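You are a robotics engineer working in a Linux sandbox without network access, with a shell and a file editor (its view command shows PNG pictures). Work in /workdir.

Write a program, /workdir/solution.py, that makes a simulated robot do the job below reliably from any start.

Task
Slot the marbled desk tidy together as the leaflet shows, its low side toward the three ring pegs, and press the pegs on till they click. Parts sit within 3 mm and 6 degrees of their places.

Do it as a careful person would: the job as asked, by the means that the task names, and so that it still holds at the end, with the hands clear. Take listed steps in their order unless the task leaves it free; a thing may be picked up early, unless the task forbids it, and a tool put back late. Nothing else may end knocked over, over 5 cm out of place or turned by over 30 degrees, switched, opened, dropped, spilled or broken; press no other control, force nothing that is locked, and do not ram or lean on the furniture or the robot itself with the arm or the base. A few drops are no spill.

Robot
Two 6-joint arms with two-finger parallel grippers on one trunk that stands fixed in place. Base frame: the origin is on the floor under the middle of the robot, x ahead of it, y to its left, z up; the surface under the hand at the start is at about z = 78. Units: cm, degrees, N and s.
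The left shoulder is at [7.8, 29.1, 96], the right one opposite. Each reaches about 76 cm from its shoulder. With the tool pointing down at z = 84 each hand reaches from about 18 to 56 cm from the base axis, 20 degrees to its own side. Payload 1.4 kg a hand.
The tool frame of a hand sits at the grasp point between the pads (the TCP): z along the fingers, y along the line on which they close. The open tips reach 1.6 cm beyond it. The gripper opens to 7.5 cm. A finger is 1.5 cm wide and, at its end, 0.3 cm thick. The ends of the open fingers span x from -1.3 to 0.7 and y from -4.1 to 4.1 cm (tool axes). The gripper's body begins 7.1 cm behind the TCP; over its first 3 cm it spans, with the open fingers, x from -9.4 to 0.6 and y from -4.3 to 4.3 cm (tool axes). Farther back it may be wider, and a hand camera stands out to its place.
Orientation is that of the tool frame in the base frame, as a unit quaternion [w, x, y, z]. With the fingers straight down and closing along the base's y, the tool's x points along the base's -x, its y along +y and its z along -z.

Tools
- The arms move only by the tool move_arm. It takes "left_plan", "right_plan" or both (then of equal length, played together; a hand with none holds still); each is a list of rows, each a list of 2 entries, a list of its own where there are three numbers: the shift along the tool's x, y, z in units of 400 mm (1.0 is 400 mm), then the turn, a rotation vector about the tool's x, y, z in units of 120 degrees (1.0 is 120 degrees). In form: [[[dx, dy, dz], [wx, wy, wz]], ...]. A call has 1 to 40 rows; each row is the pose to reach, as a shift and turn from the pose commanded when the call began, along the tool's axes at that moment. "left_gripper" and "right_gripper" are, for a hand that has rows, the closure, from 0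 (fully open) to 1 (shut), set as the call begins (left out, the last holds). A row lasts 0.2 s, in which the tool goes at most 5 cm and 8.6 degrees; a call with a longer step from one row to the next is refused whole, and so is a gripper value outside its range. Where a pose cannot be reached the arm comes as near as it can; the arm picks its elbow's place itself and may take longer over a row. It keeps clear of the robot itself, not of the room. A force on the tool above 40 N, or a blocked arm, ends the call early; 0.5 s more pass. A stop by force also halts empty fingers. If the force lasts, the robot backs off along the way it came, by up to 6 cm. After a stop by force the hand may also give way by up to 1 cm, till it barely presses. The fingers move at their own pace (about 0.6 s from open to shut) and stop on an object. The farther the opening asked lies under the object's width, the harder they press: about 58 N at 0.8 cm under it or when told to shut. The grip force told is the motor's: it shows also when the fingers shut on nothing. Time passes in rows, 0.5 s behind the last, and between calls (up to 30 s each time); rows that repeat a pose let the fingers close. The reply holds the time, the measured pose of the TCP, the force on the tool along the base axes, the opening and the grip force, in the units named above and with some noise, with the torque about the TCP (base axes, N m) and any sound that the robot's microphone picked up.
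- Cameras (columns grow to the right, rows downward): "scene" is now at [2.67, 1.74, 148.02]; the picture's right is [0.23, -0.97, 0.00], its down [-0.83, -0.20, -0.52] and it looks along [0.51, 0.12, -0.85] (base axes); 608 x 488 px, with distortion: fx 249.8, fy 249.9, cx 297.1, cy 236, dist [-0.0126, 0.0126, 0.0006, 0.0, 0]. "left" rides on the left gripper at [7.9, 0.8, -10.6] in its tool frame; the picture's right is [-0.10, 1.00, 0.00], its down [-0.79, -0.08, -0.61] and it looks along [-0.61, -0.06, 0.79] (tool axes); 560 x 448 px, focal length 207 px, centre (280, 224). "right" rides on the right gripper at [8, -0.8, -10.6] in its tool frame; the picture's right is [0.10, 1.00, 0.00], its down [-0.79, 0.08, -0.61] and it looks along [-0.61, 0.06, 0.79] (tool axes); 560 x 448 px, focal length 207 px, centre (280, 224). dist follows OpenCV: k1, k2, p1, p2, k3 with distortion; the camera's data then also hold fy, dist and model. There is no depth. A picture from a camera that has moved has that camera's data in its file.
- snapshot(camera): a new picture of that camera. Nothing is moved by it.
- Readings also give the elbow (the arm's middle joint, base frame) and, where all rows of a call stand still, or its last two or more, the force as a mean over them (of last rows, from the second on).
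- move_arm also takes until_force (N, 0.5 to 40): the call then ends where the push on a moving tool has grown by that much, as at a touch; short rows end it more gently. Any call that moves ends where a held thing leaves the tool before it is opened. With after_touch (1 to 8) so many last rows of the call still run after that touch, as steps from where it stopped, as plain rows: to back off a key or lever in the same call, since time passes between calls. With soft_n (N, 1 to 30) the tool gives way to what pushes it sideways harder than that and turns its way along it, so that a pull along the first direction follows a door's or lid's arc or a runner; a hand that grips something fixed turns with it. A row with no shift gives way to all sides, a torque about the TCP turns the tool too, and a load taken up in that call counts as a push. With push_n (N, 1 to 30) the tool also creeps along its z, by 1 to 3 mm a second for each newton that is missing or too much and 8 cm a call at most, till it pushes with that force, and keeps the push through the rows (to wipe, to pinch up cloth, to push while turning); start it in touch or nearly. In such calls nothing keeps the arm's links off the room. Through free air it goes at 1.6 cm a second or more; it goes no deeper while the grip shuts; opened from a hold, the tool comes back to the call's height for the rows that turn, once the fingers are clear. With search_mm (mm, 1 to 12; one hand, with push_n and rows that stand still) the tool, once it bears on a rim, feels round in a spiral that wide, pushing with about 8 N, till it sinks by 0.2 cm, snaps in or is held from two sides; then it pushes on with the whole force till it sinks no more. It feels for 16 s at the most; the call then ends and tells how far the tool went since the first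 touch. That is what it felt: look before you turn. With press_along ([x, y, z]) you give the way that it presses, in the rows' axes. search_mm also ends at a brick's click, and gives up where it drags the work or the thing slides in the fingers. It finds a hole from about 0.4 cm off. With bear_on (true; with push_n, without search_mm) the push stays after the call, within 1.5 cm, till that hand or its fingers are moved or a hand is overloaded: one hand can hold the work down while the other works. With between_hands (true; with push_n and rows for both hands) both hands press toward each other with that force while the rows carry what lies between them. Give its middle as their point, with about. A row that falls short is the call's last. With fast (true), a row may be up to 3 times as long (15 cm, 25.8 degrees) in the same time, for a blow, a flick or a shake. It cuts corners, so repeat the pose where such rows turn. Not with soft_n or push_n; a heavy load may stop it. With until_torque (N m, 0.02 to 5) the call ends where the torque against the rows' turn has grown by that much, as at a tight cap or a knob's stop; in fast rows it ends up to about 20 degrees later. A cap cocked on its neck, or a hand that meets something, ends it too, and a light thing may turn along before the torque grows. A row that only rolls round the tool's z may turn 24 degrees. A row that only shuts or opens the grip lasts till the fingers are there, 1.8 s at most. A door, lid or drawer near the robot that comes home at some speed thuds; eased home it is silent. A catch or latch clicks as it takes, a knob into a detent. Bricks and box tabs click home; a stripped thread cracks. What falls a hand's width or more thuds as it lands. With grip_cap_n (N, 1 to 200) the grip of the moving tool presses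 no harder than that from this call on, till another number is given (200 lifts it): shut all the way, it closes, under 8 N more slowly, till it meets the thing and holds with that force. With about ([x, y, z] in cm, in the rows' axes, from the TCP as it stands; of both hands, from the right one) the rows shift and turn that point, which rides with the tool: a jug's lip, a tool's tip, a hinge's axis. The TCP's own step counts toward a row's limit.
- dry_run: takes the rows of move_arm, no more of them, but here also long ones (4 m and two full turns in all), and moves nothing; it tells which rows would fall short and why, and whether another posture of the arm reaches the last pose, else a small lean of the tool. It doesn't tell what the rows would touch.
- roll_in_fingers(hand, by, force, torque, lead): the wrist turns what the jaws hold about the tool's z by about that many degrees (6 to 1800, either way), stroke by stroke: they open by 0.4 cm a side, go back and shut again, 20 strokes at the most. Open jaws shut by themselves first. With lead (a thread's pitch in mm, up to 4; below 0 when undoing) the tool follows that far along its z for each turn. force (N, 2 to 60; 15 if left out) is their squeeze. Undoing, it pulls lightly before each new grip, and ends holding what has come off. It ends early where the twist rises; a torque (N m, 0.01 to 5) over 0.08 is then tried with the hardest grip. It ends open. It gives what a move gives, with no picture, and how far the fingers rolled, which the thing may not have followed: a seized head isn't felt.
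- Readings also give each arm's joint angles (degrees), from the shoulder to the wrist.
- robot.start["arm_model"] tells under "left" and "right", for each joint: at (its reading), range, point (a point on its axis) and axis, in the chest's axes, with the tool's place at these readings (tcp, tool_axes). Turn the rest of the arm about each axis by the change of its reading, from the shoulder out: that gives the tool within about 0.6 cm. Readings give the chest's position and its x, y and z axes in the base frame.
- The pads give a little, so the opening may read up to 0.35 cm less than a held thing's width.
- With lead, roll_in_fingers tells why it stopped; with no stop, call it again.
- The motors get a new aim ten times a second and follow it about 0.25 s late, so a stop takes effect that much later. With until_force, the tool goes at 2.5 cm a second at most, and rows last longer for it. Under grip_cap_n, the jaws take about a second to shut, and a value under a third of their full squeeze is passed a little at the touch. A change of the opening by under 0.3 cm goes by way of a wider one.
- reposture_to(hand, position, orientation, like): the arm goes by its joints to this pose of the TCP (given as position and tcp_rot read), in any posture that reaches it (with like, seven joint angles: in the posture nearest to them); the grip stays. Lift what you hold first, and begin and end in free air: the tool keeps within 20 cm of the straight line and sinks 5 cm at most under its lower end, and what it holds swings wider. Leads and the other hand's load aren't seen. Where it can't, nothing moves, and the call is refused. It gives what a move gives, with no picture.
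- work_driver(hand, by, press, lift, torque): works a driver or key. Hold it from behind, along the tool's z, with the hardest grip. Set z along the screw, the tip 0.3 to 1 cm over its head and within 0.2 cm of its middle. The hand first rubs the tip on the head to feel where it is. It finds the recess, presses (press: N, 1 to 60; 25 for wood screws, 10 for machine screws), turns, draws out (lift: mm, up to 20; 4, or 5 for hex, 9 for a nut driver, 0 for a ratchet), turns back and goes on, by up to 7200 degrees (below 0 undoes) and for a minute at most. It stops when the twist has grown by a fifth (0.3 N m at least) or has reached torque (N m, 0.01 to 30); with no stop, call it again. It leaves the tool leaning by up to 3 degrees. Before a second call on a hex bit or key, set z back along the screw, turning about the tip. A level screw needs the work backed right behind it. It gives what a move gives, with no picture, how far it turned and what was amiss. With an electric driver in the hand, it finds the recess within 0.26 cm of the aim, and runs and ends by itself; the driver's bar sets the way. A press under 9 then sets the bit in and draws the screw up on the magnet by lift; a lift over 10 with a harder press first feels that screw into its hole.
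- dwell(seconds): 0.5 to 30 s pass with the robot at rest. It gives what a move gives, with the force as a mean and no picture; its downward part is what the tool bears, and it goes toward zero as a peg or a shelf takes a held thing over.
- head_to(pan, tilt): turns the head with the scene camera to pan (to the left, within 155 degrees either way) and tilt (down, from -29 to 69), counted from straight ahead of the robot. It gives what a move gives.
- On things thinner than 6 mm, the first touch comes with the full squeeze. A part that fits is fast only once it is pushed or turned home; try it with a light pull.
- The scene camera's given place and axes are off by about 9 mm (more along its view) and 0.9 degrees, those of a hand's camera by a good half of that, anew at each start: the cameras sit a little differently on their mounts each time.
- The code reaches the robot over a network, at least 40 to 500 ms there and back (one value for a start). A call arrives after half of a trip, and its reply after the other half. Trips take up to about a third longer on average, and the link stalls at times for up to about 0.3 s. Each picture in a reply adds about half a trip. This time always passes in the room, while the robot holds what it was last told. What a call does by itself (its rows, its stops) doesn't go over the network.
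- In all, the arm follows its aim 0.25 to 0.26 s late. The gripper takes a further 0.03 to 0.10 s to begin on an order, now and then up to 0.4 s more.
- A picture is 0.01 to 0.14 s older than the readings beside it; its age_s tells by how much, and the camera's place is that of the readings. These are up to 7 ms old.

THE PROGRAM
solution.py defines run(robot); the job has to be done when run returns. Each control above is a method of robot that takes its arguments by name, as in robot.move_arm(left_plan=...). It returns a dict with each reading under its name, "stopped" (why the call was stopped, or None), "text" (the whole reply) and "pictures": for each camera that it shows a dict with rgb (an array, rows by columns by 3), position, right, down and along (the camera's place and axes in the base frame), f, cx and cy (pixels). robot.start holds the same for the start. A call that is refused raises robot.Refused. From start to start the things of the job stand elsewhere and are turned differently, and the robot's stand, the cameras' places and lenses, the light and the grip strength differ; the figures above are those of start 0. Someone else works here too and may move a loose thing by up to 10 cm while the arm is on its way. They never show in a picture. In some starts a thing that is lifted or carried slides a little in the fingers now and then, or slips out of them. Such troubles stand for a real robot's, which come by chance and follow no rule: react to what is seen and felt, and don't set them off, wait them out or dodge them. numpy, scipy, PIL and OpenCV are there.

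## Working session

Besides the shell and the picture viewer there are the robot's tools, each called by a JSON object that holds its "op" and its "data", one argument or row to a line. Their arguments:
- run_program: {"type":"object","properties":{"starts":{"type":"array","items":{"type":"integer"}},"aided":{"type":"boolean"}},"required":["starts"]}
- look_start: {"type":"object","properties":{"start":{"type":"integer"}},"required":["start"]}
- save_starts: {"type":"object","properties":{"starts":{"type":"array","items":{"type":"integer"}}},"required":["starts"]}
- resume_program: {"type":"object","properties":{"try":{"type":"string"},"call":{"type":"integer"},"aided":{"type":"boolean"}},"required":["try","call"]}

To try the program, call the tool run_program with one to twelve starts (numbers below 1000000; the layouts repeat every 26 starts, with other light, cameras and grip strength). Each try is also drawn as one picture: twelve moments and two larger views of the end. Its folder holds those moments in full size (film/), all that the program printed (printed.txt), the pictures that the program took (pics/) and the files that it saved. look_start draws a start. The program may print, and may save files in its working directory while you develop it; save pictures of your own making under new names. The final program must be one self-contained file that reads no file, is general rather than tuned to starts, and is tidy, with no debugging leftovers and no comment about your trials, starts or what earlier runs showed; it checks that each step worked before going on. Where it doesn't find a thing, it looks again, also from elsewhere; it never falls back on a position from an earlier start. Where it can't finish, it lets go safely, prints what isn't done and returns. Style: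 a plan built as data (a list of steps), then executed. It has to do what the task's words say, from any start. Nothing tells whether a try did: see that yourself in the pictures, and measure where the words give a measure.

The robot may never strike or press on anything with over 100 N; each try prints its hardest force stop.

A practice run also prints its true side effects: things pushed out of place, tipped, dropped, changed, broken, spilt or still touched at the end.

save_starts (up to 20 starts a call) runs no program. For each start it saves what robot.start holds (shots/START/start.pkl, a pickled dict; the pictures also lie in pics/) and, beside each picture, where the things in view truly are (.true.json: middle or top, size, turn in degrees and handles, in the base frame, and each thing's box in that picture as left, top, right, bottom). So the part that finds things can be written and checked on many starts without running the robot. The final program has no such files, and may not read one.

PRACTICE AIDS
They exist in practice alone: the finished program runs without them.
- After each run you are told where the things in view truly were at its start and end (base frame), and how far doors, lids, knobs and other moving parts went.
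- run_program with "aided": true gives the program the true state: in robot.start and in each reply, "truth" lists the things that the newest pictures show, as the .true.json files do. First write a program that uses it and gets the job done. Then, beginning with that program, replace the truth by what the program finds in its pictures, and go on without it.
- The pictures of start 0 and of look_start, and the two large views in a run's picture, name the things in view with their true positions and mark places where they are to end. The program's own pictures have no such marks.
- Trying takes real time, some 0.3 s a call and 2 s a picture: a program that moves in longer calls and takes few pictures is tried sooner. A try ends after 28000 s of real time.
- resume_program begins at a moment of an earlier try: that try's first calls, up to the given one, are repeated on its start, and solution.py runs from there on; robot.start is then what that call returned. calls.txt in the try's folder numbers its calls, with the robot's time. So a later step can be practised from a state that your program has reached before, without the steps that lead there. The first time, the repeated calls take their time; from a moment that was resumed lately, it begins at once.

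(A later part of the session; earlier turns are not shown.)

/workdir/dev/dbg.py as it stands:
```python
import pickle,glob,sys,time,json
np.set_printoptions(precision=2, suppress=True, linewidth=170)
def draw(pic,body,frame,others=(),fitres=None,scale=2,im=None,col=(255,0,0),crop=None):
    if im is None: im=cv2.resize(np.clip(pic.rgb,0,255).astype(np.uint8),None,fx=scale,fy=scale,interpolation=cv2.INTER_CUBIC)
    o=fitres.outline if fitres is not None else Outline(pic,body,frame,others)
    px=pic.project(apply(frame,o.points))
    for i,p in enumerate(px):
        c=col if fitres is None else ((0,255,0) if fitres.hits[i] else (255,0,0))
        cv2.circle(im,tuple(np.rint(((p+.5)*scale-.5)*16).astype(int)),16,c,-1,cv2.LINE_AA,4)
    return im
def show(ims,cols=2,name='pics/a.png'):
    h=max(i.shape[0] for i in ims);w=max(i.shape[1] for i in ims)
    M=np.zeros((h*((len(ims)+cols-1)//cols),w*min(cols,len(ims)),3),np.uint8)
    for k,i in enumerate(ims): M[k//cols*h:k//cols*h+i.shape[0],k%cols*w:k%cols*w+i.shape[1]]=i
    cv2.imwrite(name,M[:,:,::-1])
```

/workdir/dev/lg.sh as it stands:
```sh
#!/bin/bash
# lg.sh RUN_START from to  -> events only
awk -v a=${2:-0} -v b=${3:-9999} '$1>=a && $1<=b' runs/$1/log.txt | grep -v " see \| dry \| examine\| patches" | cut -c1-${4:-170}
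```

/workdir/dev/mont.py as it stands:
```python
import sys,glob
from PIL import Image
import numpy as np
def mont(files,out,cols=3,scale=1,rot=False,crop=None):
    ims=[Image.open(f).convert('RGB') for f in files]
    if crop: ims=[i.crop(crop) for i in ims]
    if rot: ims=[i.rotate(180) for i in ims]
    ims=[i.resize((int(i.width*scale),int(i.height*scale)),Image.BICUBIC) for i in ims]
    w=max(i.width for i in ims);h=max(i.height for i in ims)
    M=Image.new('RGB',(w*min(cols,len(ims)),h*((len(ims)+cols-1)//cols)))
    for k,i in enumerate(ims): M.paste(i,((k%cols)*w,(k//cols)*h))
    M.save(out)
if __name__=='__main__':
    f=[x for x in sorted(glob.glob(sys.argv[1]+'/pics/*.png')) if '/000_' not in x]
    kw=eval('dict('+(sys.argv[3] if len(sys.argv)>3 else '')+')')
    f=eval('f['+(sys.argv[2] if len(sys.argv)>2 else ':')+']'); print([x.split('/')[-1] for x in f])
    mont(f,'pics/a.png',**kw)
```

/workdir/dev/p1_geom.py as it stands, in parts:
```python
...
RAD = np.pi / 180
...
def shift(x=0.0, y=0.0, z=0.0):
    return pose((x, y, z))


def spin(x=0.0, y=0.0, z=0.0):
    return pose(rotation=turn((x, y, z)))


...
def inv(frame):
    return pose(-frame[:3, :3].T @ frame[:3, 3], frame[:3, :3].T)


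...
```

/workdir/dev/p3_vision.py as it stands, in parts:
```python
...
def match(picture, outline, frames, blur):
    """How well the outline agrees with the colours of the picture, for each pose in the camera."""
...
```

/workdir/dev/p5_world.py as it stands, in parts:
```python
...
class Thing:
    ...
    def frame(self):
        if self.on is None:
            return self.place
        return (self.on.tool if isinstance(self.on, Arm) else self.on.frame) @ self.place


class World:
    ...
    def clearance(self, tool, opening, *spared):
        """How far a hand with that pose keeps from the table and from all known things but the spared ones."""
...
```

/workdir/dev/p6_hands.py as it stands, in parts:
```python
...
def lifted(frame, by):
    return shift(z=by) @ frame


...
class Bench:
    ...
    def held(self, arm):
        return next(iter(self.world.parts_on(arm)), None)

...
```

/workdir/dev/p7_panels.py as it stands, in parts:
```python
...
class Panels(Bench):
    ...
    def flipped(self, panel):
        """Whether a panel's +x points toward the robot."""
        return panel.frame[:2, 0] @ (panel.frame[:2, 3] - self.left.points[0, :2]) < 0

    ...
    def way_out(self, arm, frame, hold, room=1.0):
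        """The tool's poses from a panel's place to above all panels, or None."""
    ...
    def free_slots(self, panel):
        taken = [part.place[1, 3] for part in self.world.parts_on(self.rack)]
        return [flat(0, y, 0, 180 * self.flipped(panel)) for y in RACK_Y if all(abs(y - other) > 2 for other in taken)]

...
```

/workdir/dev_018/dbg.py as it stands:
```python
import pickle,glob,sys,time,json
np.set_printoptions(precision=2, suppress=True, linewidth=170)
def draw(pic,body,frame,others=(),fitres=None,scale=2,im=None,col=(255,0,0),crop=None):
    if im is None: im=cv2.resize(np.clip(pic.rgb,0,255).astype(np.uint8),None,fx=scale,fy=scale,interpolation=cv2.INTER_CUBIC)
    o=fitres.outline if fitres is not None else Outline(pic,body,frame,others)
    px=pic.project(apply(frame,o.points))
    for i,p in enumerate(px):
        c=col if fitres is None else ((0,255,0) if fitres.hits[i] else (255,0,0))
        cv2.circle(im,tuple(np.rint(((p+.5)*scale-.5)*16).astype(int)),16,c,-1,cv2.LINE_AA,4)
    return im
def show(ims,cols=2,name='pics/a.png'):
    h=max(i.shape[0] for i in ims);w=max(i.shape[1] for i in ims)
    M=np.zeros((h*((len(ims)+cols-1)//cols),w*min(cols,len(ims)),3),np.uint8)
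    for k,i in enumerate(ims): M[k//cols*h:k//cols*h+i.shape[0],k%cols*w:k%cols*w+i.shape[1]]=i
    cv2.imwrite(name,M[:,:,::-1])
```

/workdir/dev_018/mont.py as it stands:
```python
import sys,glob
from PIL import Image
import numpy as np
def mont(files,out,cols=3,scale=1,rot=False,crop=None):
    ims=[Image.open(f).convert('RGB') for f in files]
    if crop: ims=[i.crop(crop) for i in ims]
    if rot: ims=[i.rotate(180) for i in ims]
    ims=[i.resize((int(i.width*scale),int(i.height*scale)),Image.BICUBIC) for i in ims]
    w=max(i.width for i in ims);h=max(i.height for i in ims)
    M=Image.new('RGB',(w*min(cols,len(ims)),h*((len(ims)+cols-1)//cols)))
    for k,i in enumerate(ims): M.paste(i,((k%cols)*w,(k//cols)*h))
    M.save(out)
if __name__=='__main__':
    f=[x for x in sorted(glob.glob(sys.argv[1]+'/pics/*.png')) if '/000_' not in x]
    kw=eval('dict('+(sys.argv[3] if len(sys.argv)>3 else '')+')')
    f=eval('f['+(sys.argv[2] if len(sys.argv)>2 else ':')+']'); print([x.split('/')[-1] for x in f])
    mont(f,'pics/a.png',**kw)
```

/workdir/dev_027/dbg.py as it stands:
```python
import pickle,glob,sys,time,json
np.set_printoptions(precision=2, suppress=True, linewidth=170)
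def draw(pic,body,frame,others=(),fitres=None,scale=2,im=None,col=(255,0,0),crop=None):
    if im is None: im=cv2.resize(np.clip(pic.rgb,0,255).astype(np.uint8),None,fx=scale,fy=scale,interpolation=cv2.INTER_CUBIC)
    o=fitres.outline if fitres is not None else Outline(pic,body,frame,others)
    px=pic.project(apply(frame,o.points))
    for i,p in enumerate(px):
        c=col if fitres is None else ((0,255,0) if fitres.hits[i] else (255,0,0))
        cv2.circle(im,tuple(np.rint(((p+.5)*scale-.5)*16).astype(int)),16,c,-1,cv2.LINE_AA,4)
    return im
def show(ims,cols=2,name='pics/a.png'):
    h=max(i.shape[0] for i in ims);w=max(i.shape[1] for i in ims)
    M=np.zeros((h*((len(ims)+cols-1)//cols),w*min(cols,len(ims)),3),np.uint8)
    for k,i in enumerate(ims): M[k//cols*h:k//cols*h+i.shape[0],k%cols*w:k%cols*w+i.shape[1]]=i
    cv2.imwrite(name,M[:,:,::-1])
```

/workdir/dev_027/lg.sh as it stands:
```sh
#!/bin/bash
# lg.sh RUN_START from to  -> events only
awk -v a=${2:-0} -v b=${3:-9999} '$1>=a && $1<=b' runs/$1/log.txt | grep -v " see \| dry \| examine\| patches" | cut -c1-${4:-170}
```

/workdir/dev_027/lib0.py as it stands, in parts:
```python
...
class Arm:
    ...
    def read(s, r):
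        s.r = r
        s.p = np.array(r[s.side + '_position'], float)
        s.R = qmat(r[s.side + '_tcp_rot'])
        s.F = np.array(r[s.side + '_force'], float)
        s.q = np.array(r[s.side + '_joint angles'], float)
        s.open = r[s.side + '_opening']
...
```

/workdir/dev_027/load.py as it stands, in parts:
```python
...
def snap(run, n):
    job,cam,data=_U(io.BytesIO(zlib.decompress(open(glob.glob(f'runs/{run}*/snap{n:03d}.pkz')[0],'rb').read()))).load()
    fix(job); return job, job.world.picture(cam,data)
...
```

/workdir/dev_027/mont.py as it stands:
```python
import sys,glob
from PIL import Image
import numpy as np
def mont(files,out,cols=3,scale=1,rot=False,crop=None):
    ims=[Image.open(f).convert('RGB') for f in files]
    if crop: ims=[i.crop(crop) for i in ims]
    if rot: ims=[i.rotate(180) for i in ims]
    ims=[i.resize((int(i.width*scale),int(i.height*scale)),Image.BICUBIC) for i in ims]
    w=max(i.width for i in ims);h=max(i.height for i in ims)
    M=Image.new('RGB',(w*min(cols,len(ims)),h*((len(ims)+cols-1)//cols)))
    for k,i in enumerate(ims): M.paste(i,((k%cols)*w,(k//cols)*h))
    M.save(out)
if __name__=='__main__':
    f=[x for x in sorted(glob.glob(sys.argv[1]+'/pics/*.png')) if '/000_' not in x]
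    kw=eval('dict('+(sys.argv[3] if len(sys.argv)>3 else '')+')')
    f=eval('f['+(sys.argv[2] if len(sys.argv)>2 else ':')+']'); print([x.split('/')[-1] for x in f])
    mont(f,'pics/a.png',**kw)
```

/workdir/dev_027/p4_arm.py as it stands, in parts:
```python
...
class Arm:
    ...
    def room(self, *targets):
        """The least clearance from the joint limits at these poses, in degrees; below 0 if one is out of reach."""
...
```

View /workdir/pics/a.png

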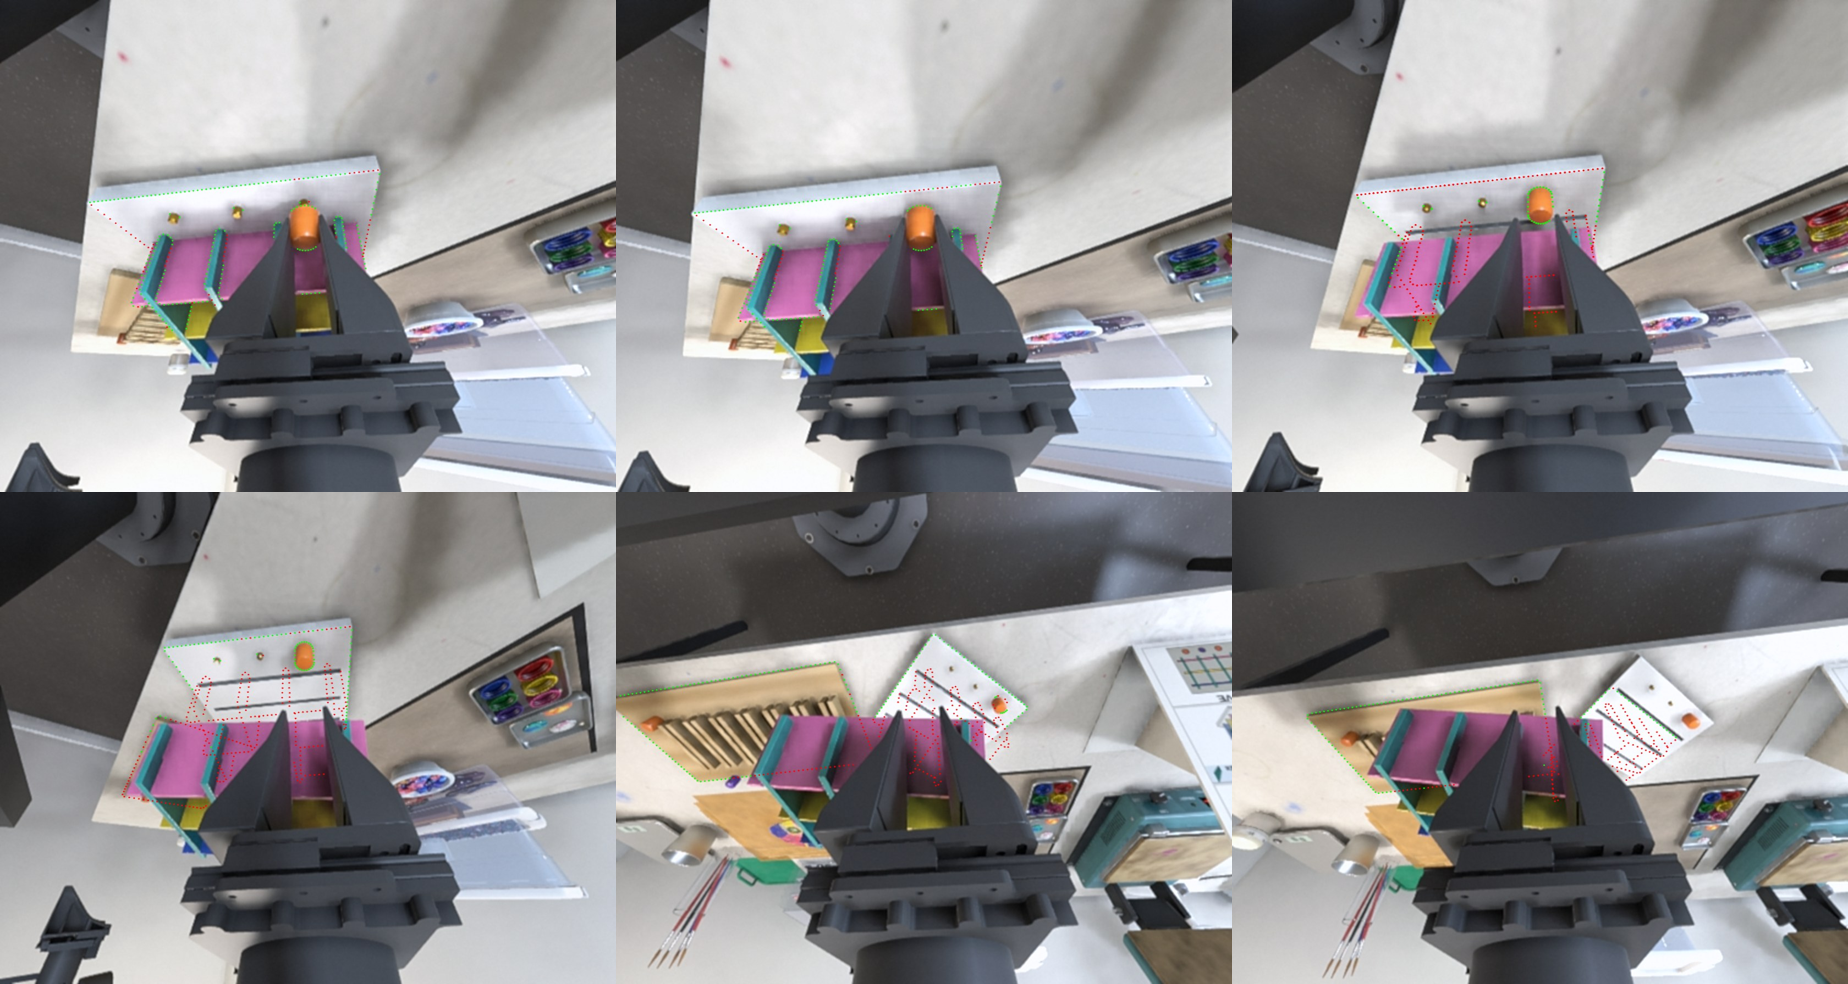

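```bash
cd /workdir && cat > dev/t31.py <<'EOF'
exec(open('dev/load.py').read())
import re
for d in sorted(glob.glob('runs/02[78]_start*')):
    run=d.split('/')[1]; out=[]
    for l in open(d+'/log.txt'):
        m=re.match(r' *(\d+) +\d+ touch ',l)
        if m:
            job,p=snap(run,int(m.group(1))); peg=job.held(job.left); t=inv(job.base.frame)@job.left.tool
            others=[x for x in job.world.things if x.colour not in ('teal','pink')]
            out.append('tilt %.0f y %.2f z %.2f clr %.2f/%.2f'%(np.arccos(-t[2,2])/RAD,t[1,3],t[2,3],job.world.clearance(job.left.tool,1.7,*others),job.world.clearance(job.left.tool,3,*others)))
    print(run,' | '.join(out))
EOF
python3 dev/t31.py
```

```text
027_start56 
027_start61 tilt 30 y -6.59 z 2.24 clr 0.62/0.62 | tilt 30 y -6.58 z 2.22 clr 0.60/0.59 | tilt 30 y -6.64 z 2.09 clr 0.64/0.63
027_start64 tilt 30 y -6.63 z 2.25 clr 0.66/0.66 | tilt 28 y -6.54 z 2.61 clr 0.53/0.53 | tilt 31 y -6.54 z 2.56 clr 0.62/0.62 | tilt 31 y -6.57 z 2.34 clr 0.63/0.63
027_start65 tilt 35 y -6.82 z 2.49 clr 1.05/1.05 | tilt 30 y -6.57 z 2.03 clr 0.61/0.61 | tilt 35 y -5.61 z 3.43 clr 0.45/-0.11 | tilt 33 y -6.43 z 3.14 clr 0.62/0.61
027_start68 tilt 30 y -6.72 z 2.25 clr 0.75/0.74 | tilt 31 y -6.55 z 2.01 clr 0.59/0.59 | tilt 33 y -6.80 z 1.99 clr 0.95/0.95
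027_start69 tilt 30 y -6.70 z 2.17 clr 0.74/0.74 | tilt 31 y -6.59 z 2.04 clr 0.64/0.63 | tilt 46 y -6.80 z 1.89 clr 1.08/1.08
027_start70 tilt 30 y -6.62 z 1.99 clr 0.65/0.65 | tilt 30 y -6.57 z 2.06 clr 0.62/0.62 | tilt 45 y -6.85 z 1.66 clr 1.13/1.13
027_start72 
027_start73 tilt 30 y -6.57 z 2.23 clr 0.58/0.58 | tilt 31 y -6.44 z 2.59 clr 0.53/0.52 | tilt 32 y -6.68 z 2.17 clr 0.77/0.77
027_start74 tilt 25 y -6.64 z 2.28 clr 0.46/0.46 | tilt 30 y -6.53 z 2.33 clr 0.56/0.56 | tilt 25 y -6.52 z 2.14 clr 0.46/0.35
027_start75 tilt 36 y -6.90 z 1.73 clr 1.18/1.18 | tilt 40 y -6.67 z 1.86 clr 0.94/0.94 | tilt 30 y -6.53 z 1.93 clr 0.57/0.57
027_start77 
028_start102 tilt 36 y -6.85 z 2.22 clr 1.12/1.12 | tilt 30 y -6.54 z 2.22 clr 0.56/0.55 | tilt 31 y -6.47 z 1.98 clr 0.52/0.51
028_start103 
028_start81 tilt 30 y -6.73 z 1.94 clr 0.75/0.75 | tilt 48 y -6.37 z 2.55 clr 0.71/0.65 | tilt 55 y -7.40 z 2.32 clr 0.86/0.86 | tilt 31 y -6.46 z 2.49 clr 0.57/0.54
028_start82 
028_start83 tilt 37 y -6.89 z 2.14 clr 1.16/1.16 | tilt 30 y -6.66 z 2.23 clr 0.67/0.67 | tilt 30 y -6.62 z 1.97 clr 0.62/0.61
028_start85 tilt 30 y -6.55 z 2.24 clr 0.56/0.56 | tilt 30 y -6.32 z 2.47 clr 0.50/0.38 | tilt 31 y -6.60 z 1.90 clr 0.65/0.65
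028_start86 tilt 30 y -6.64 z 2.03 clr 0.66/0.66 | tilt 30 y -6.67 z 2.17 clr 0.71/0.71 | tilt 30 y -6.69 z 1.90 clr 0.72/0.72
028_start91 tilt 20 y -6.49 z 2.15 clr 0.31/0.09
028_start95 tilt 43 y -6.88 z 1.85 clr 1.15/1.15 | tilt 36 y -6.72 z 1.90 clr 0.98/0.98 | tilt 30 y -6.76 z 2.09 clr 0.78/0.78
028_start96 tilt 30 y -6.56 z 2.39 clr 0.60/0.59 | tilt 30 y -6.62 z 2.20 clr 0.65/0.65 | tilt 44 y -6.96 z 1.91 clr 1.23/1.23
028_start97 
028_start98 tilt 30 y -6.60 z 2.09 clr 0.62/0.61 | tilt 30 y -6.56 z 2.03 clr 0.60/0.59 | tilt 48 y -6.30 z 2.34 clr 0.64/0.58 | tilt 51 y -6.95 z 2.26 clr 1.24/1.24 | tilt 51 y -6.55 z 2.27 clr 0.86/0.84 | tilt 50 y -7.11 z 1.81 clr 1.40/1.40
```

```bash
cd /workdir && awk '$1>=150 && $1<=190' runs/028_start82/log.txt | cut -c1-170 | grep -v dry | head -60; echo; awk '$1>=165 && $1<=205' runs/028_start97/log.txt | cut -c1-170 | grep "teal\|TROUB\|===" | head -30; echo; dev/lg.sh 028_start103 120 182 | head -20
```

```text
150  245 see left base 0.74 262 [ 0.04 -0.04  0.01 -0.08 -0.02  0.07] [-0.37  0.21  0.38] leans [0.08 0.32 0.31]
151  245 see right base 0.48 80 [ 0.11 -0.16 -0.09 -0.04 -0.01 -0.02] [ 0.6  -0.21  0.37] leans [0.68 0.11 0.67]
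151  245 see left blue panel 0.78 80 [ 0.01  0.01 -0.   -0.54 -0.11  0.03]
151  245 see right blue panel 0.53 45 [-0.11  0.15 -0.12 -0.01  0.08  0.01]
152  245 see left base 0.74 263 [ 0.01 -0.    0.   -0.04 -0.01  0.05] [-0.15  0.11 -0.42] leans [-0.    0.23  0.26]
153  245 see right base 0.50 83 [ 0.09 -0.16 -0.1  -0.02 -0.01 -0.01] [ 0.47 -0.18 -0.09] leans [0.46 0.06 0.16]
153  245 see left yellow panel 0.82 92 [ 0.01 -0.01 -0.01 -0.07  0.02 -0.04]
153  245 see right yellow panel 0.39 11 [-0.    0.    0.    0.    0.01  0.  ]
154  245 see left base 0.72 256 [ 0.01 -0.01 -0.01 -0.05 -0.02  0.02] [-0.49  0.19  0.1 ] leans [-0.04  0.22  0.18]
155  245 see right base 0.52 87 [ 0.1  -0.17 -0.1  -0.03 -0.02 -0.01] [ 0.34 -0.3  -0.08] leans [ 0.3  -0.08  0.11]
155  245 see left pink panel 0.53 40 [ 0.01 -0.01  0.    0.19 -0.16  0.  ]
155  245 see right pink panel 0.14 3 [ 0.04 -0.04  0.03 -0.32 -0.11  0.  ]
155  245 TROUBLE the pink panel does not stand where it was put
158  254 see left base 0.65 233 [ 0.    0.02 -0.01 -0.07 -0.07  0.  ] [-0.66 -0.22] leans [-0.35 -0.11]
159  254 see right base 0.56 85 [ 0.06 -0.12 -0.07 -0.02 -0.02 -0.01] [ 0.63 -0.5 ] leans [ 0.27 -0.61]
159  254 see left blue panel 0.71 69 [ 0.01  0.01 -0.03 -0.6  -0.03  0.05]
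159  254 see right blue panel 0.54 47 [-0.09  0.09 -0.07  0.03  0.07  0.02]
160  254 see left base 0.67 240 [ 0.    0.01 -0.01 -0.08 -0.04  0.02] [-0.14  0.37] leans [-0.47 -0.24]
161  254 see right base 0.59 89 [ 0.05 -0.09 -0.05 -0.   -0.01  0.01] [ 0.81 -0.45] leans [ 0.34 -0.69]
161  254 see left yellow panel 0.78 87 [ 0.02 -0.01 -0.07  0.13  0.02 -0.04]
161  254 see right yellow panel 0.46 12 [-0.05  0.08 -0.04 -0.    0.02  0.  ]
165  270 see left rack 0.89 239 [ 0.12  0.08 -0.    0.01 -0.01  0.25]
166  270 see right rack 0.72 124 [-0.07 -0.05 -0.21  0.1  -0.08  0.3 ]
166  270 see right teal panel 0.95 75 [ 0.05  0.05  0.05 -0.01  0.02 -0.01]
166  270 see left teal panel 0.92 97 [-0.04 -0.01  0.03  0.04 -0.28 -0.06]
168  273 see left rack 0.74 219 [ 0.15  0.05 -0.    0.01  0.11  0.19]
169  274 HOVER [ 0.01 -0.03  2.64 -0.22 -4.28 -0.08]
171  278 see left rack 0.72 206 [-0.11 -0.12  0.01  0.08 -0.12 -0.17]
171  278 RAILS [-0.01 -0.05  1.04 -0.01 -0.47  0.25] [ 3.3 -2.9 -1.1]
172  279 down [-0.07 -0.07  0.02  0.25  0.3   0.21] [-0.6 -0.2  2.3]
177  284 see left rack 0.89 326 [ 0.08  0.04  0.03 -0.02  0.02  0.11]
178  284 see right rack 0.67 124 [ 0.04  0.02 -0.04  0.13 -0.05  0.17]
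178  284 see left teal panel 0.98 58 [ 0.    0.01 -0.   -0.03  0.11 -0.08]
178  284 see right teal panel 0.48 13 [-0.01 -0.02 -0.04 -0.01  0.17  0.  ]
178  284 INSPECT teal panel [ 0.01  0.01  0.   -0.03  0.11 -0.08]
178  284 TROUBLE the pink panel is lost
179  284 see left base 0.89 211 [ 0.01 -0.03 -0.   -0.    0.14 -0.04] [0.61 1.95] leans [0.87 1.39]
180  284 see right base 0.59 55 [-0.07  0.02 -0.07  0.1   0.04 -0.04] [-0.87 -0.51] leans [0.   0.88]
180  284 see left blue panel 0.94 123 [ 0.01 -0.13 -0.02 -0.29 -0.15 -0.05]
180  284 see right blue panel 0.46 22 [ 0.11 -0.14  0.09  0.04  0.02 -0.  ]
181  284 see left base 0.87 206 [-0.02 -0.02 -0.01 -0.    0.06 -0.05] [1.13 0.62] leans [0.85 1.46]
182  284 see right base 0.60 56 [-0.03  0.03  0.01  0.03 -0.    0.01] [-0.54 -0.87] leans [0.31 0.59]
182  284 see left yellow panel 0.67 26 [-0.01 -0.   -0.02  0.6  -0.19  0.  ]
182  284 see right yellow panel 0.65 11 [ 0.16 -0.19  0.07 -1.04  0.02  0.02]
182  284 TROUBLE the pink panel is lost
183  284 see left base 0.88 205 [-0.01 -0.03 -0.02  0.    0.03 -0.04] [0.54 0.16] leans [0.86 1.36]
184  284 see right base 0.61 57 [-0.07  0.1   0.04  0.03 -0.01  0.02] [-0.15 -0.9 ] leans [0.71 0.46]
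184  284 see left blue panel 0.93 121 [ 0.   -0.11 -0.04 -1.1  -0.08 -0.02]
184  284 see right blue panel 0.50 24 [ 0.11 -0.16  0.11  0.21  0.02  0.01]
185  284 see left base 0.89 208 [-0.   -0.03 -0.03  0.02  0.   -0.03] [1.21 0.86] leans [0.84 1.28]
186  284 see right base 0.62 58 [-0.    0.02 -0.    0.02 -0.    0.02] [-0.5  -0.88] leans [0.34 0.4 ]
186  284 see left yellow panel 0.69 27 [-0.01 -0.01 -0.01  0.7  -0.17  0.  ]
186  284 see right yellow panel 0.65 11 [ 0.13 -0.16  0.05 -0.91  0.02  0.01]
186  284 TROUBLE the pink panel is lost
187  284 see left base 0.88 205 [ 0.   -0.03 -0.01 -0.01  0.02 -0.02] [0.56 0.26] leans [0.92 1.36]
188  284 see right base 0.63 57 [ 0.01  0.01 -0.    0.02 -0.    0.03] [-0.59 -0.33] leans [0.33 1.03]
188  284 see left blue panel 0.92 120 [ 0.01 -0.02 -0.03  0.12 -0.09 -0.01]
188  284 see right blue panel 0.50 24 [ 0.06 -0.08  0.05 -0.02  0.03 -0.01]
189  284 see left base 0.87 204 [ 0.01 -0.02 -0.01  0.   -0.   -0.02] [0.56 0.46] leans [1.01 1.49]
190  284 see right base 0.62 58 [-0.    0.03  0.    0.02  0.    0.03] [-0.5  -0.48] leans [0.5  1.01]

167  316 see right teal panel 0.80 28 [-0.22 -0.16  0.01  0.01 -0.44  0.01]
167  316 see left teal panel 0.94 103 [ 0.   -0.    0.   -0.    0.02 -0.01]
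170  322 see right teal panel 0.74 25 [-0.1  -0.08 -0.   -0.01 -0.12  0.03]
170  322 see left teal panel 0.94 103 [-0.   -0.    0.    0.    0.02  0.  ]
170  322 TROUBLE the teal panel is not seen between the fingers
181  336 see right teal panel 0.80 28 [-0.19 -0.09  0.04  0.    0.02 -0.01]
181  336 see left teal panel 0.94 103 [-0.   -0.    0.01  0.01  0.04 -0.  ]
184  341 see right teal panel 0.76 26 [-0.15 -0.11  0.01  0.   -0.2   0.03]
184  341 see left teal panel 0.96 105 [ 0.   -0.   -0.   -0.    0.01 -0.  ]
184  341 TROUBLE the teal panel is not seen between the fingers
195  355 see right teal panel 0.77 27 [-0.14 -0.1   0.03  0.01 -0.09  0.  ]
195  355 see left teal panel 0.94 103 [ 0.   -0.    0.    0.    0.03 -0.  ]
198  359 see right teal panel 0.71 24 [-0.17 -0.12 -0.02  0.01 -0.08  0.02]
198  359 see left teal panel 0.96 105 [ 0.   -0.    0.    0.    0.02  0.  ]
198  359 TROUBLE the teal panel is not seen between the fingers

132  203 gripped 0.41 50.6 [-6.8  4.8  0.8]
143  224 TROUBLE a long panel has tipped over
147  230 TROUBLE no slot is within reach
151  234 TROUBLE no slot is within reach
155  238 TROUBLE no slot is within reach
159  241 TROUBLE no slot is within reach
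163  245 TROUBLE no slot is within reach
165  249 NOT DONE
166  249 TROUBLE no slot is within reach
168  251 TROUBLE no slot is within reach
170  253 TROUBLE no slot is within reach
172  255 TROUBLE no slot is within reach
174  257 TROUBLE no slot is within reach
176  260 TROUBLE no slot is within reach
179  263    REPLY stopped in row 2 (left hand): the force on the tool changed by as much as was asked; the commanded pose now lies on the row's line, as far along as the 
180  264 real time 659.3973917961121 cpu 60.625168992
```

```bash
cd /workdir && awk '$1>=136 && $1<=149' runs/028_start82/log.txt | cut -c1-170 | grep -v dry | head -20; awk '$1>=118 && $1<=146' runs/028_start103/log.txt | cut -c1-170 | grep  "base\|TROU\|REC"; python3 - <<'EOF'
import sys; sys.path.insert(0,'dev')
from mont import mont
mont(['runs/028_start82/ov%03d.jpg'%n for n in (154,155)]+['runs/028_start97/ov%03d.jpg'%n for n in (167,170)],'pics/a.png',cols=2,scale=0.7)
EOF
```

```text
137  223 gripped 0.41 52.5 [-1.6  2.9 -0.5]
138  223 see left rack 0.76 301 [-0.05 -0.06 -0.   -0.11  0.   -0.06]
143  237 see left base 0.74 258 [ 0.14 -0.48 -0.07 -0.54 -0.32  0.19] [-0.46  0.75 -0.41] leans [0.21 0.38 0.45]
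144  237 see right base 0.52 86 [ 0.42 -0.11 -0.25  0.04 -0.17  0.2 ] [ 0.18  0.06 -0.25] leans [0.38 0.45 0.2 ]
144  237 see right teal panel 0.74 29 [-0.12 -0.12 -0.03  0.    0.35 -0.  ]
144  237 see left teal panel 0.80 86 [ 0.01 -0.05 -0.03 -0.08  0.26 -0.24]
146  241 see left base 0.74 292 [ 0.05 -0.05 -0.02 -0.12 -0.06  0.07] [-0.32 -0.04  0.11] leans [0.06 0.4  0.31]
147  241 see right base 0.52 85 [ 0.12 -0.2  -0.1  -0.06 -0.01  0.02] [ 0.38 -0.29 -0.38] leans [ 0.45  0.11 -0.07]
147  241 see right teal panel 0.72 28 [-0.25 -0.14 -0.05 -0.01 -0.03  0.02]
147  241 see left teal panel 0.86 92 [-0.03 -0.01 -0.01 -0.03  0.12 -0.01]
147  241 TROUBLE the teal panel is not seen between the fingers
118  176 see left base 0.67 281 [ 0.01  0.    0.   -0.01  0.02  0.03] [-0.13 -0.23 -0.64] leans [-0.09 -0.03 -0.12]
119  176 see right base 0.86 257 [-0.01  0.    0.    0.02 -0.   -0.05] [0.76 0.28 0.68] leans [0.67 0.25 0.56]
120  176 see left base 0.68 284 [ 0.01 -0.    0.01 -0.    0.02  0.02] [-0.74 -0.26 -0.11] leans [-0.08 -0.03 -0.1 ]
121  176 see right base 0.87 258 [-0.   -0.01 -0.01  0.03 -0.02 -0.02] [0.79 0.05 0.63] leans [0.71 0.02 0.53]
138  217 see left base 0.85 342 [ 0.28 -0.46 -0.01 -0.42 -0.2   0.3 ] [-9.17  0.54  0.01] leans [-8.46  0.57  0.53]
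139  217 see right base 0.57 119 [ 0.54  0.03 -0.06 -0.11 -0.41  0.18] [ 0.2  -1.82  1.84] leans [-8.26 -1.25  2.37]
142  224 see left base 0.79 284 [-0.21  0.28  0.09  0.14  0.02 -0.29] [ 0.28  1.67 -2.1 ] leans [-7.93  0.39  0.27]
143  224 see right base 0.57 117 [ 0.13 -0.17 -0.13 -0.06  0.01  0.01] [ 0.07 -1.72  2.21] leans [-7.86 -1.33  2.48]
143  224 TROUBLE a long panel has tipped over
146  230 see left base 0.86 248 [-0.08  0.03  0.03 -0.03 -0.03 -0.04] [ 0.17  1.72 -2.01] leans [-7.69  0.36  0.45]
```

View /workdir/pics/a.png

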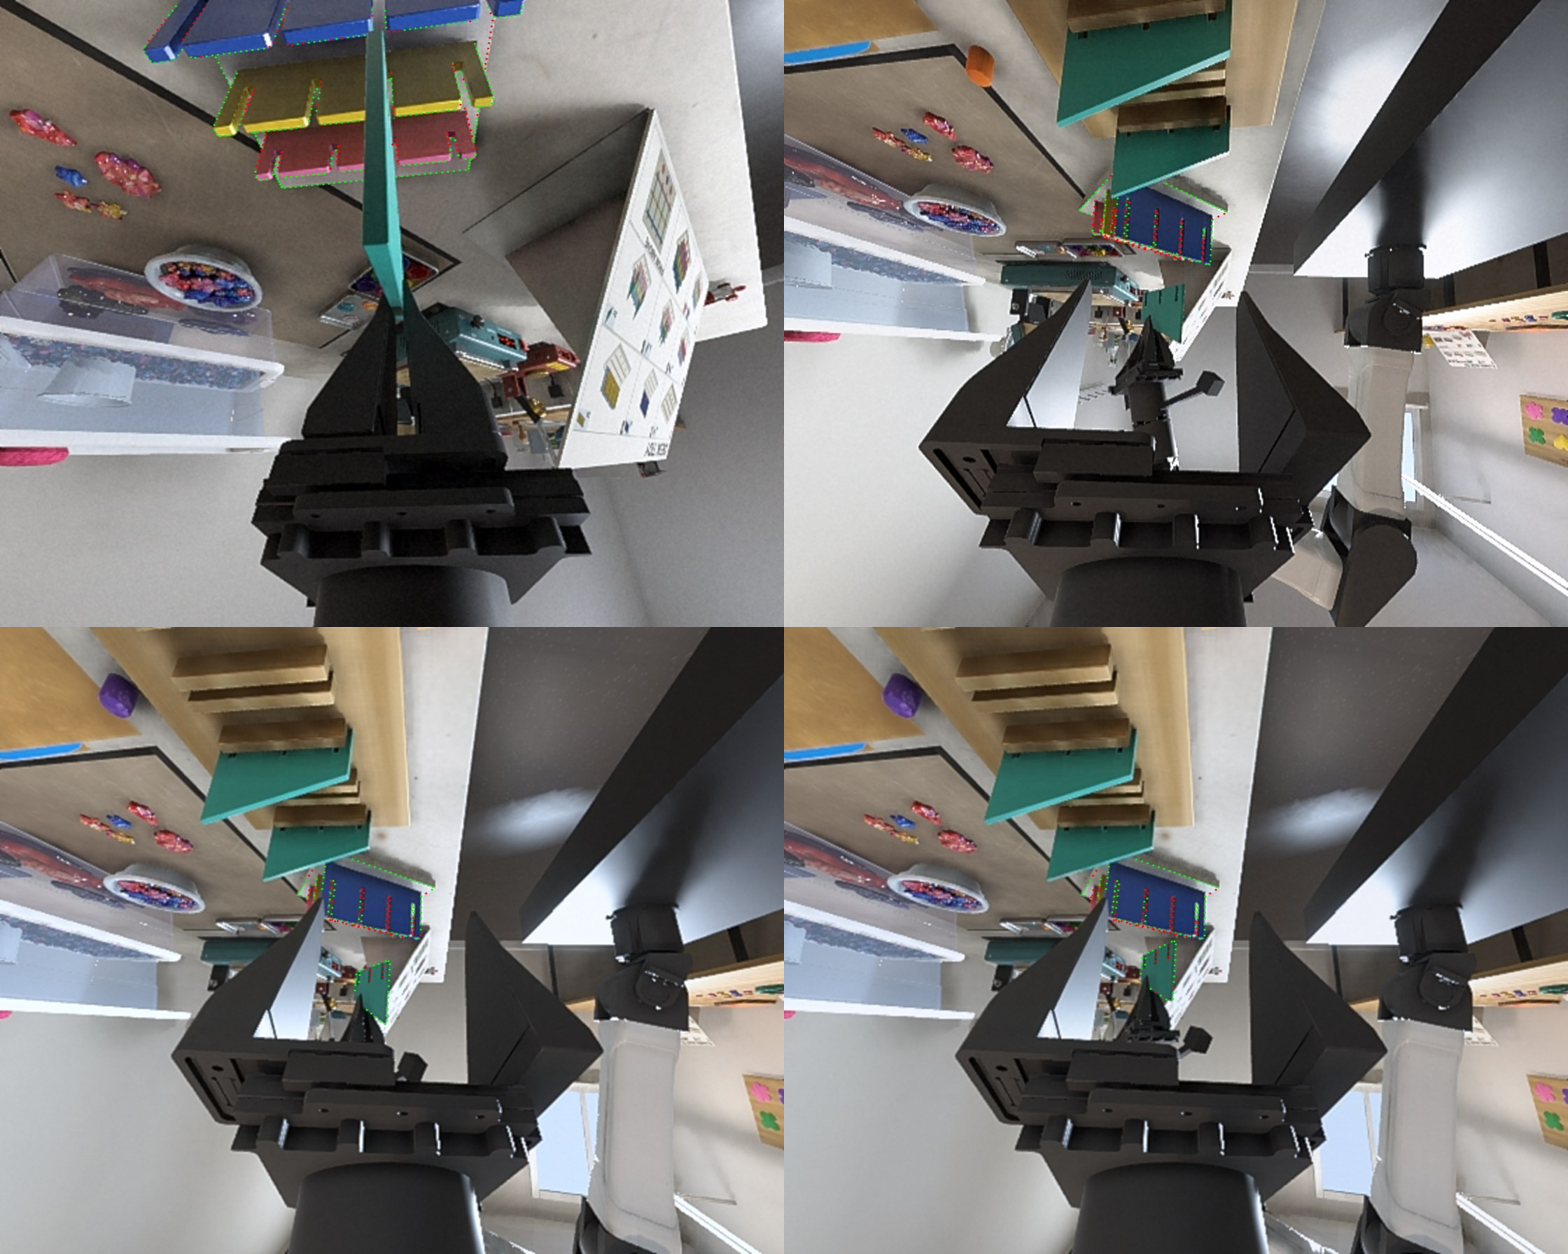

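```bash
cd /workdir && cat > dev/t32.py <<'EOF'
exec(open('dev/load.py').read())
job,p=snap('028_start103',146); arm=job.left; panel=job.held(arm); h=inv(panel.place)
print('hold',h[:3,3],np.arcsin(-h[2,0])/RAD, job.flipped(panel), job.rack.frame[:3,3])
for x in (0,-1.5,-3):
  for pl in job.free_slots(panel):
    print(x,pl[1,3],[round(arm.room(job.rack.frame@shift(x)@pl@spin(y=b)@h,lifted(job.rack.frame@shift(x)@pl@spin(y=b)@h,2.8))) for b in (0,-4)],[bool(job.way_out(arm,job.rack.frame@shift(x)@pl@spin(y=b),h)) for b in (0,-4)])
EOF
python3 dev/t32.py; awk '$1>=130 && $1<=146' runs/028_start103/log.txt | grep teal | cut -c1-150; dev/lg.sh 028_start81 370 440 250; dev/lg.sh 028_start98 500 560 200
```

```text
hold [-3.19  0.01  6.71] 1.5070018137434398 True [47.65 -4.94 78.9 ]
0 11.4 [-99, -99] [False, False]
0 2.5999999999999996 [-99, -99] [False, False]
0 -1.8000000000000007 [-99, -99] [False, False]
0 -6.199999999999999 [-99, -99] [False, False]
-1.5 11.4 [-99, -99] [False, False]
-1.5 2.5999999999999996 [-99, -99] [False, False]
-1.5 -1.8000000000000007 [-99, -99] [False, False]
-1.5 -6.199999999999999 [-99, -99] [False, False]
-3 11.4 [-99, -99] [False, False]
-3 2.5999999999999996 [-99, -99] [False, False]
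-3 -1.8000000000000007 [-99, -99] [False, False]
-3 -6.199999999999999 [-99, -99] [False, False]
139  217 see right teal panel 0.80 43 [-2.9  -0.11 -1.88 -0.03 28.42  0.11]
139  217 see left teal panel 1.00 76 [0.06 0.06 0.06 0.36 0.36 0.34]
143  224 see right teal panel 0.66 33 [-0.1  -0.09 -0.01 -0.02 -0.24 -0.01]
143  224 see left teal panel 1.00 76 [-0.01 -0.   -0.01  0.05  0.14 -0.01]
378  570 choose right purple peg [('0.97', 29)] [31.33  3.13 78.9 ] 0.0
391  587 gripped 1.56 51.3 [-1.1  2.2  9.8]
400  598 hover [ 0.11 -0.05  0.93  0.16  0.23 -0.26]
402  600 touch [ 0.83  0.16  0.23  0.05 -2.24 -0.44] [0.  0.6 3.4]
403  603 pressed 10 [ 1.28  0.29 -0.06  0.44 -3.71 -0.91] [-0.2  0.5  3.4]
404  605 pressed 18 [ 1.98  0.43 -0.22  0.83 -5.94 -1.6 ] [-6.9  4.4 19.7]
405  606    REPLY stopped in row 4 (left hand): the force on the tool passed its limit at 44 N (the readings are from after the stop); the commanded pose is now the measured one ['stopped in row 4 (left hand): the force on the tool passed its limit a
405  606 pressed 26 [ 2.31  0.38 -0.11  0.16 -7.68 -1.76] [-10.    4.9  17.3]
411  613 hover [ 0.01 -0.07  0.89 -0.14 -0.33  0.34]
413  615 touch [-0.18  0.02  0.1  -0.12 -0.23 -0.1 ] [-3.3  1.1  7. ]
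414  618    REPLY None ['heard: snap']
414  618 pressed 10 [-0.1  -0.06 -0.22 -0.54 -1.39 -0.39] [-16.2   8.8  23.4]
417  622 ===== 10 fit_peg [2, -25]
418  623    REPLY None ["left hand out of reach, approached as far as the arm can: row 3 (row 3: the arm would meet the robot's body; short by 0.7 cm and 0.0 degrees)"]
418  623 TROUBLE the left arm fell short
423  631 choose scene rack [('0.90', 88), ('0.91', 89), ('0.90', 88), ('0.57', 55), ('0.56', 51), ('0.53', 52)] [39.  -8.  78.9] 0.0
430  644 choose right orange peg [('1.00', 30)] [ 26.71 -18.79  78.  ] 0.0
511  867 gripped 1.65 51.5 [-0.1 -0.4 -0.2]
521  883 hover [ 0.13 -0.    0.94 -0.2  -0.07 -0.13]
523  885 touch [ 0.88  0.15  0.5   0.31 -2.33 -0.44] [-3.4  2.3 13. ]
529  893 hover [-0.02 -0.07  0.95 -0.06  0.18 -0.09]
531  895 touch [ 0.3   0.13  0.49 -0.37 -1.4   0.09] [-11.7   7.3  20. ]
536  901 hover [ 0.3   0.03  0.93 -0.01 -0.16 -0.17]
538  904 touch [ 0.76  0.1   0.53 -0.11 -2.03  0.09] [-13.1   4.4  17.2]
543  910 hover [ 0.04 -0.01  0.91  0.16 -0.05 -0.22]
544  913    REPLY None ['heard: snap']
545  913 touch [ 0.23 -0.06 -0.04 -0.12 -0.74  0.3 ] [-4.2 -0.8  5.4]
548  917 ===== 11 finish []
550  925 real time 1713.1390268802643 cpu 132.855438729
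```

```bash
cd /workdir && for s in 85 86 95 98; do echo == $s; grep -n "choose.*peg\|peg is not\|relay\|gripped 1" runs/028_start$s/log.txt | cut -d: -f2- | cut -c1-130 | grep -B2 -A2 "peg is not"; done; grep -h "see right teal\|see right blue\|see right yellow\|see right pink\|see left.*panel" runs/028_*/log.txt | awk '{z=$10; gsub(/\]/,"",$0); n=NF; p=$(n-1); if (p>6||p<-6) print}' | cut -c1-120
```

```text
== 85
518  849 choose right orange peg [('1.00', 30)] [ 37.55 -28.43  78.  ] 0.0
523  855 relay right True [ 37.13 -28.46  80.09  -3.96 159.96   0.7 ] [41.34 -1.24 78.91  0.    0.   39.14]
527  862 TROUBLE the orange peg is not where it was
538  881 choose right orange peg [('1.00', 30)] [ 36.52 -19.81  78.  ] 0.0
551  900 gripped 1.6 58.1 [-0.7  0.5  1.5]
== 86
421  620 choose right orange peg [('1.00', 30)] [ 54.16 -13.33  78.  ] 0.0
428  633 TROUBLE the orange peg is not where it was
439  654 choose right orange peg [('1.00', 30)] [ 54.11 -13.28  78.  ] 0.0
444  660 relay right True [ 53.84 -13.38  80.09 -26.67 157.98   4.7 ] [ 34.8  -10.08  78.89   0.     0.     9.67]
== 95
437  623 choose right orange peg [('0.97', 29)] [ 34.08 -25.5   78.  ] 0.0
444  634 TROUBLE the orange peg is not where it was
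455  652 choose right orange peg [('1.00', 30)] [ 34.  -25.6  78. ] 0.0
470  672 gripped 1.69 56.6 [ 2.9 -7.4  0.2]
== 98
451  768 gripped 1.67 52.1 [ 1.3 -1.   0.3]
478  809 choose right orange peg [('1.00', 30)] [ 38.54 -19.7   78.9 ] 0.0
485  823 TROUBLE the orange peg is not where it was
496  844 choose right orange peg [('0.93', 28)] [ 39.6 -22.5  78.9] 0.0
511  867 gripped 1.65 51.5 [-0.1 -0.4 -0.2]
139  217 see right teal panel 0.80 43 [-2.9  -0.11 -1.88 -0.03 28.42  0.11
```

```bash
cd /workdir && awk '$1>=418 && $1<=428' runs/028_start86/log.txt | cut -c1-140; awk '$1>=434 && $1<=444' runs/028_start95/log.txt | cut -c1-140; python3 - <<'EOF'
import sys; sys.path.insert(0,'dev')
from mont import mont
mont(['runs/028_start86/ov428.jpg','runs/028_start95/ov444.jpg'],'pics/a.png',cols=2,scale=0.7)
EOF
```

```text
421  620 see right rack 0.85 51 [-0.14  0.01 -0.01  0.04  0.08 -0.08]
421  620 patches orange [(np.float64(-0.84), array([ 54.16, -13.33])), (np.float64(-0.63), array([ 50.84, -22.03]))]
421  620 examine [0.97 0.64 0.65 0.66 0.58 0.4  0.58 0.65 0.68 0.66 0.56 0.37 0.59]
421  620 choose right orange peg [('1.00', 30)] [ 54.16 -13.33  78.  ] 0.0
424  626 dry every row is in reach
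426  631 see left rack 0.90 120 [ 0.1  -0.06 -0.19  0.11 -0.11  0.26]
426  631 see left orange peg 0.95 20 [-0.06 -0.04 -0.05  0.    0.03  0.04]
428  633 see left rack 0.00 0 [ 0.   -0.    0.    0.    0.01  0.01]
428  633 see left orange peg 0.00 0 [-0.    0.   -0.01  0.    0.    0.02]
428  633 TROUBLE the orange peg is not where it was
437  623 see right rack 0.63 80 [ 0.02  0.07 -0.13 -0.11  0.09  0.21]
437  623 patches orange [(np.float64(-0.9), array([ 35.78, -21.82])), (np.float64(-0.83), array([ 34.08, -25.5 ])), (np.float64(1.63), array
437  623 examine [0.98 0.59 0.58 0.64 0.64 0.46 0.63 0.52 0.62 0.68 0.68 0.49 0.66]
437  623 choose right orange peg [('0.97', 29)] [ 34.08 -25.5   78.  ] 0.0
440  628 dry every row is in reach
442  632 see left rack 0.62 81 [-0.2  -0.01 -0.03 -0.04  0.16 -0.11]
442  632 see left orange peg 1.00 18 [-0.1  -0.1   0.08 -0.01  0.03  0.76]
444  634 see left rack 0.00 0 [-0.    0.   -0.01  0.    0.01  0.  ]
444  634 see left orange peg 0.17 6 [-0.01 -0.02  0.01 -0.   -0.    0.14]
444  634 TROUBLE the orange peg is not where it was
```

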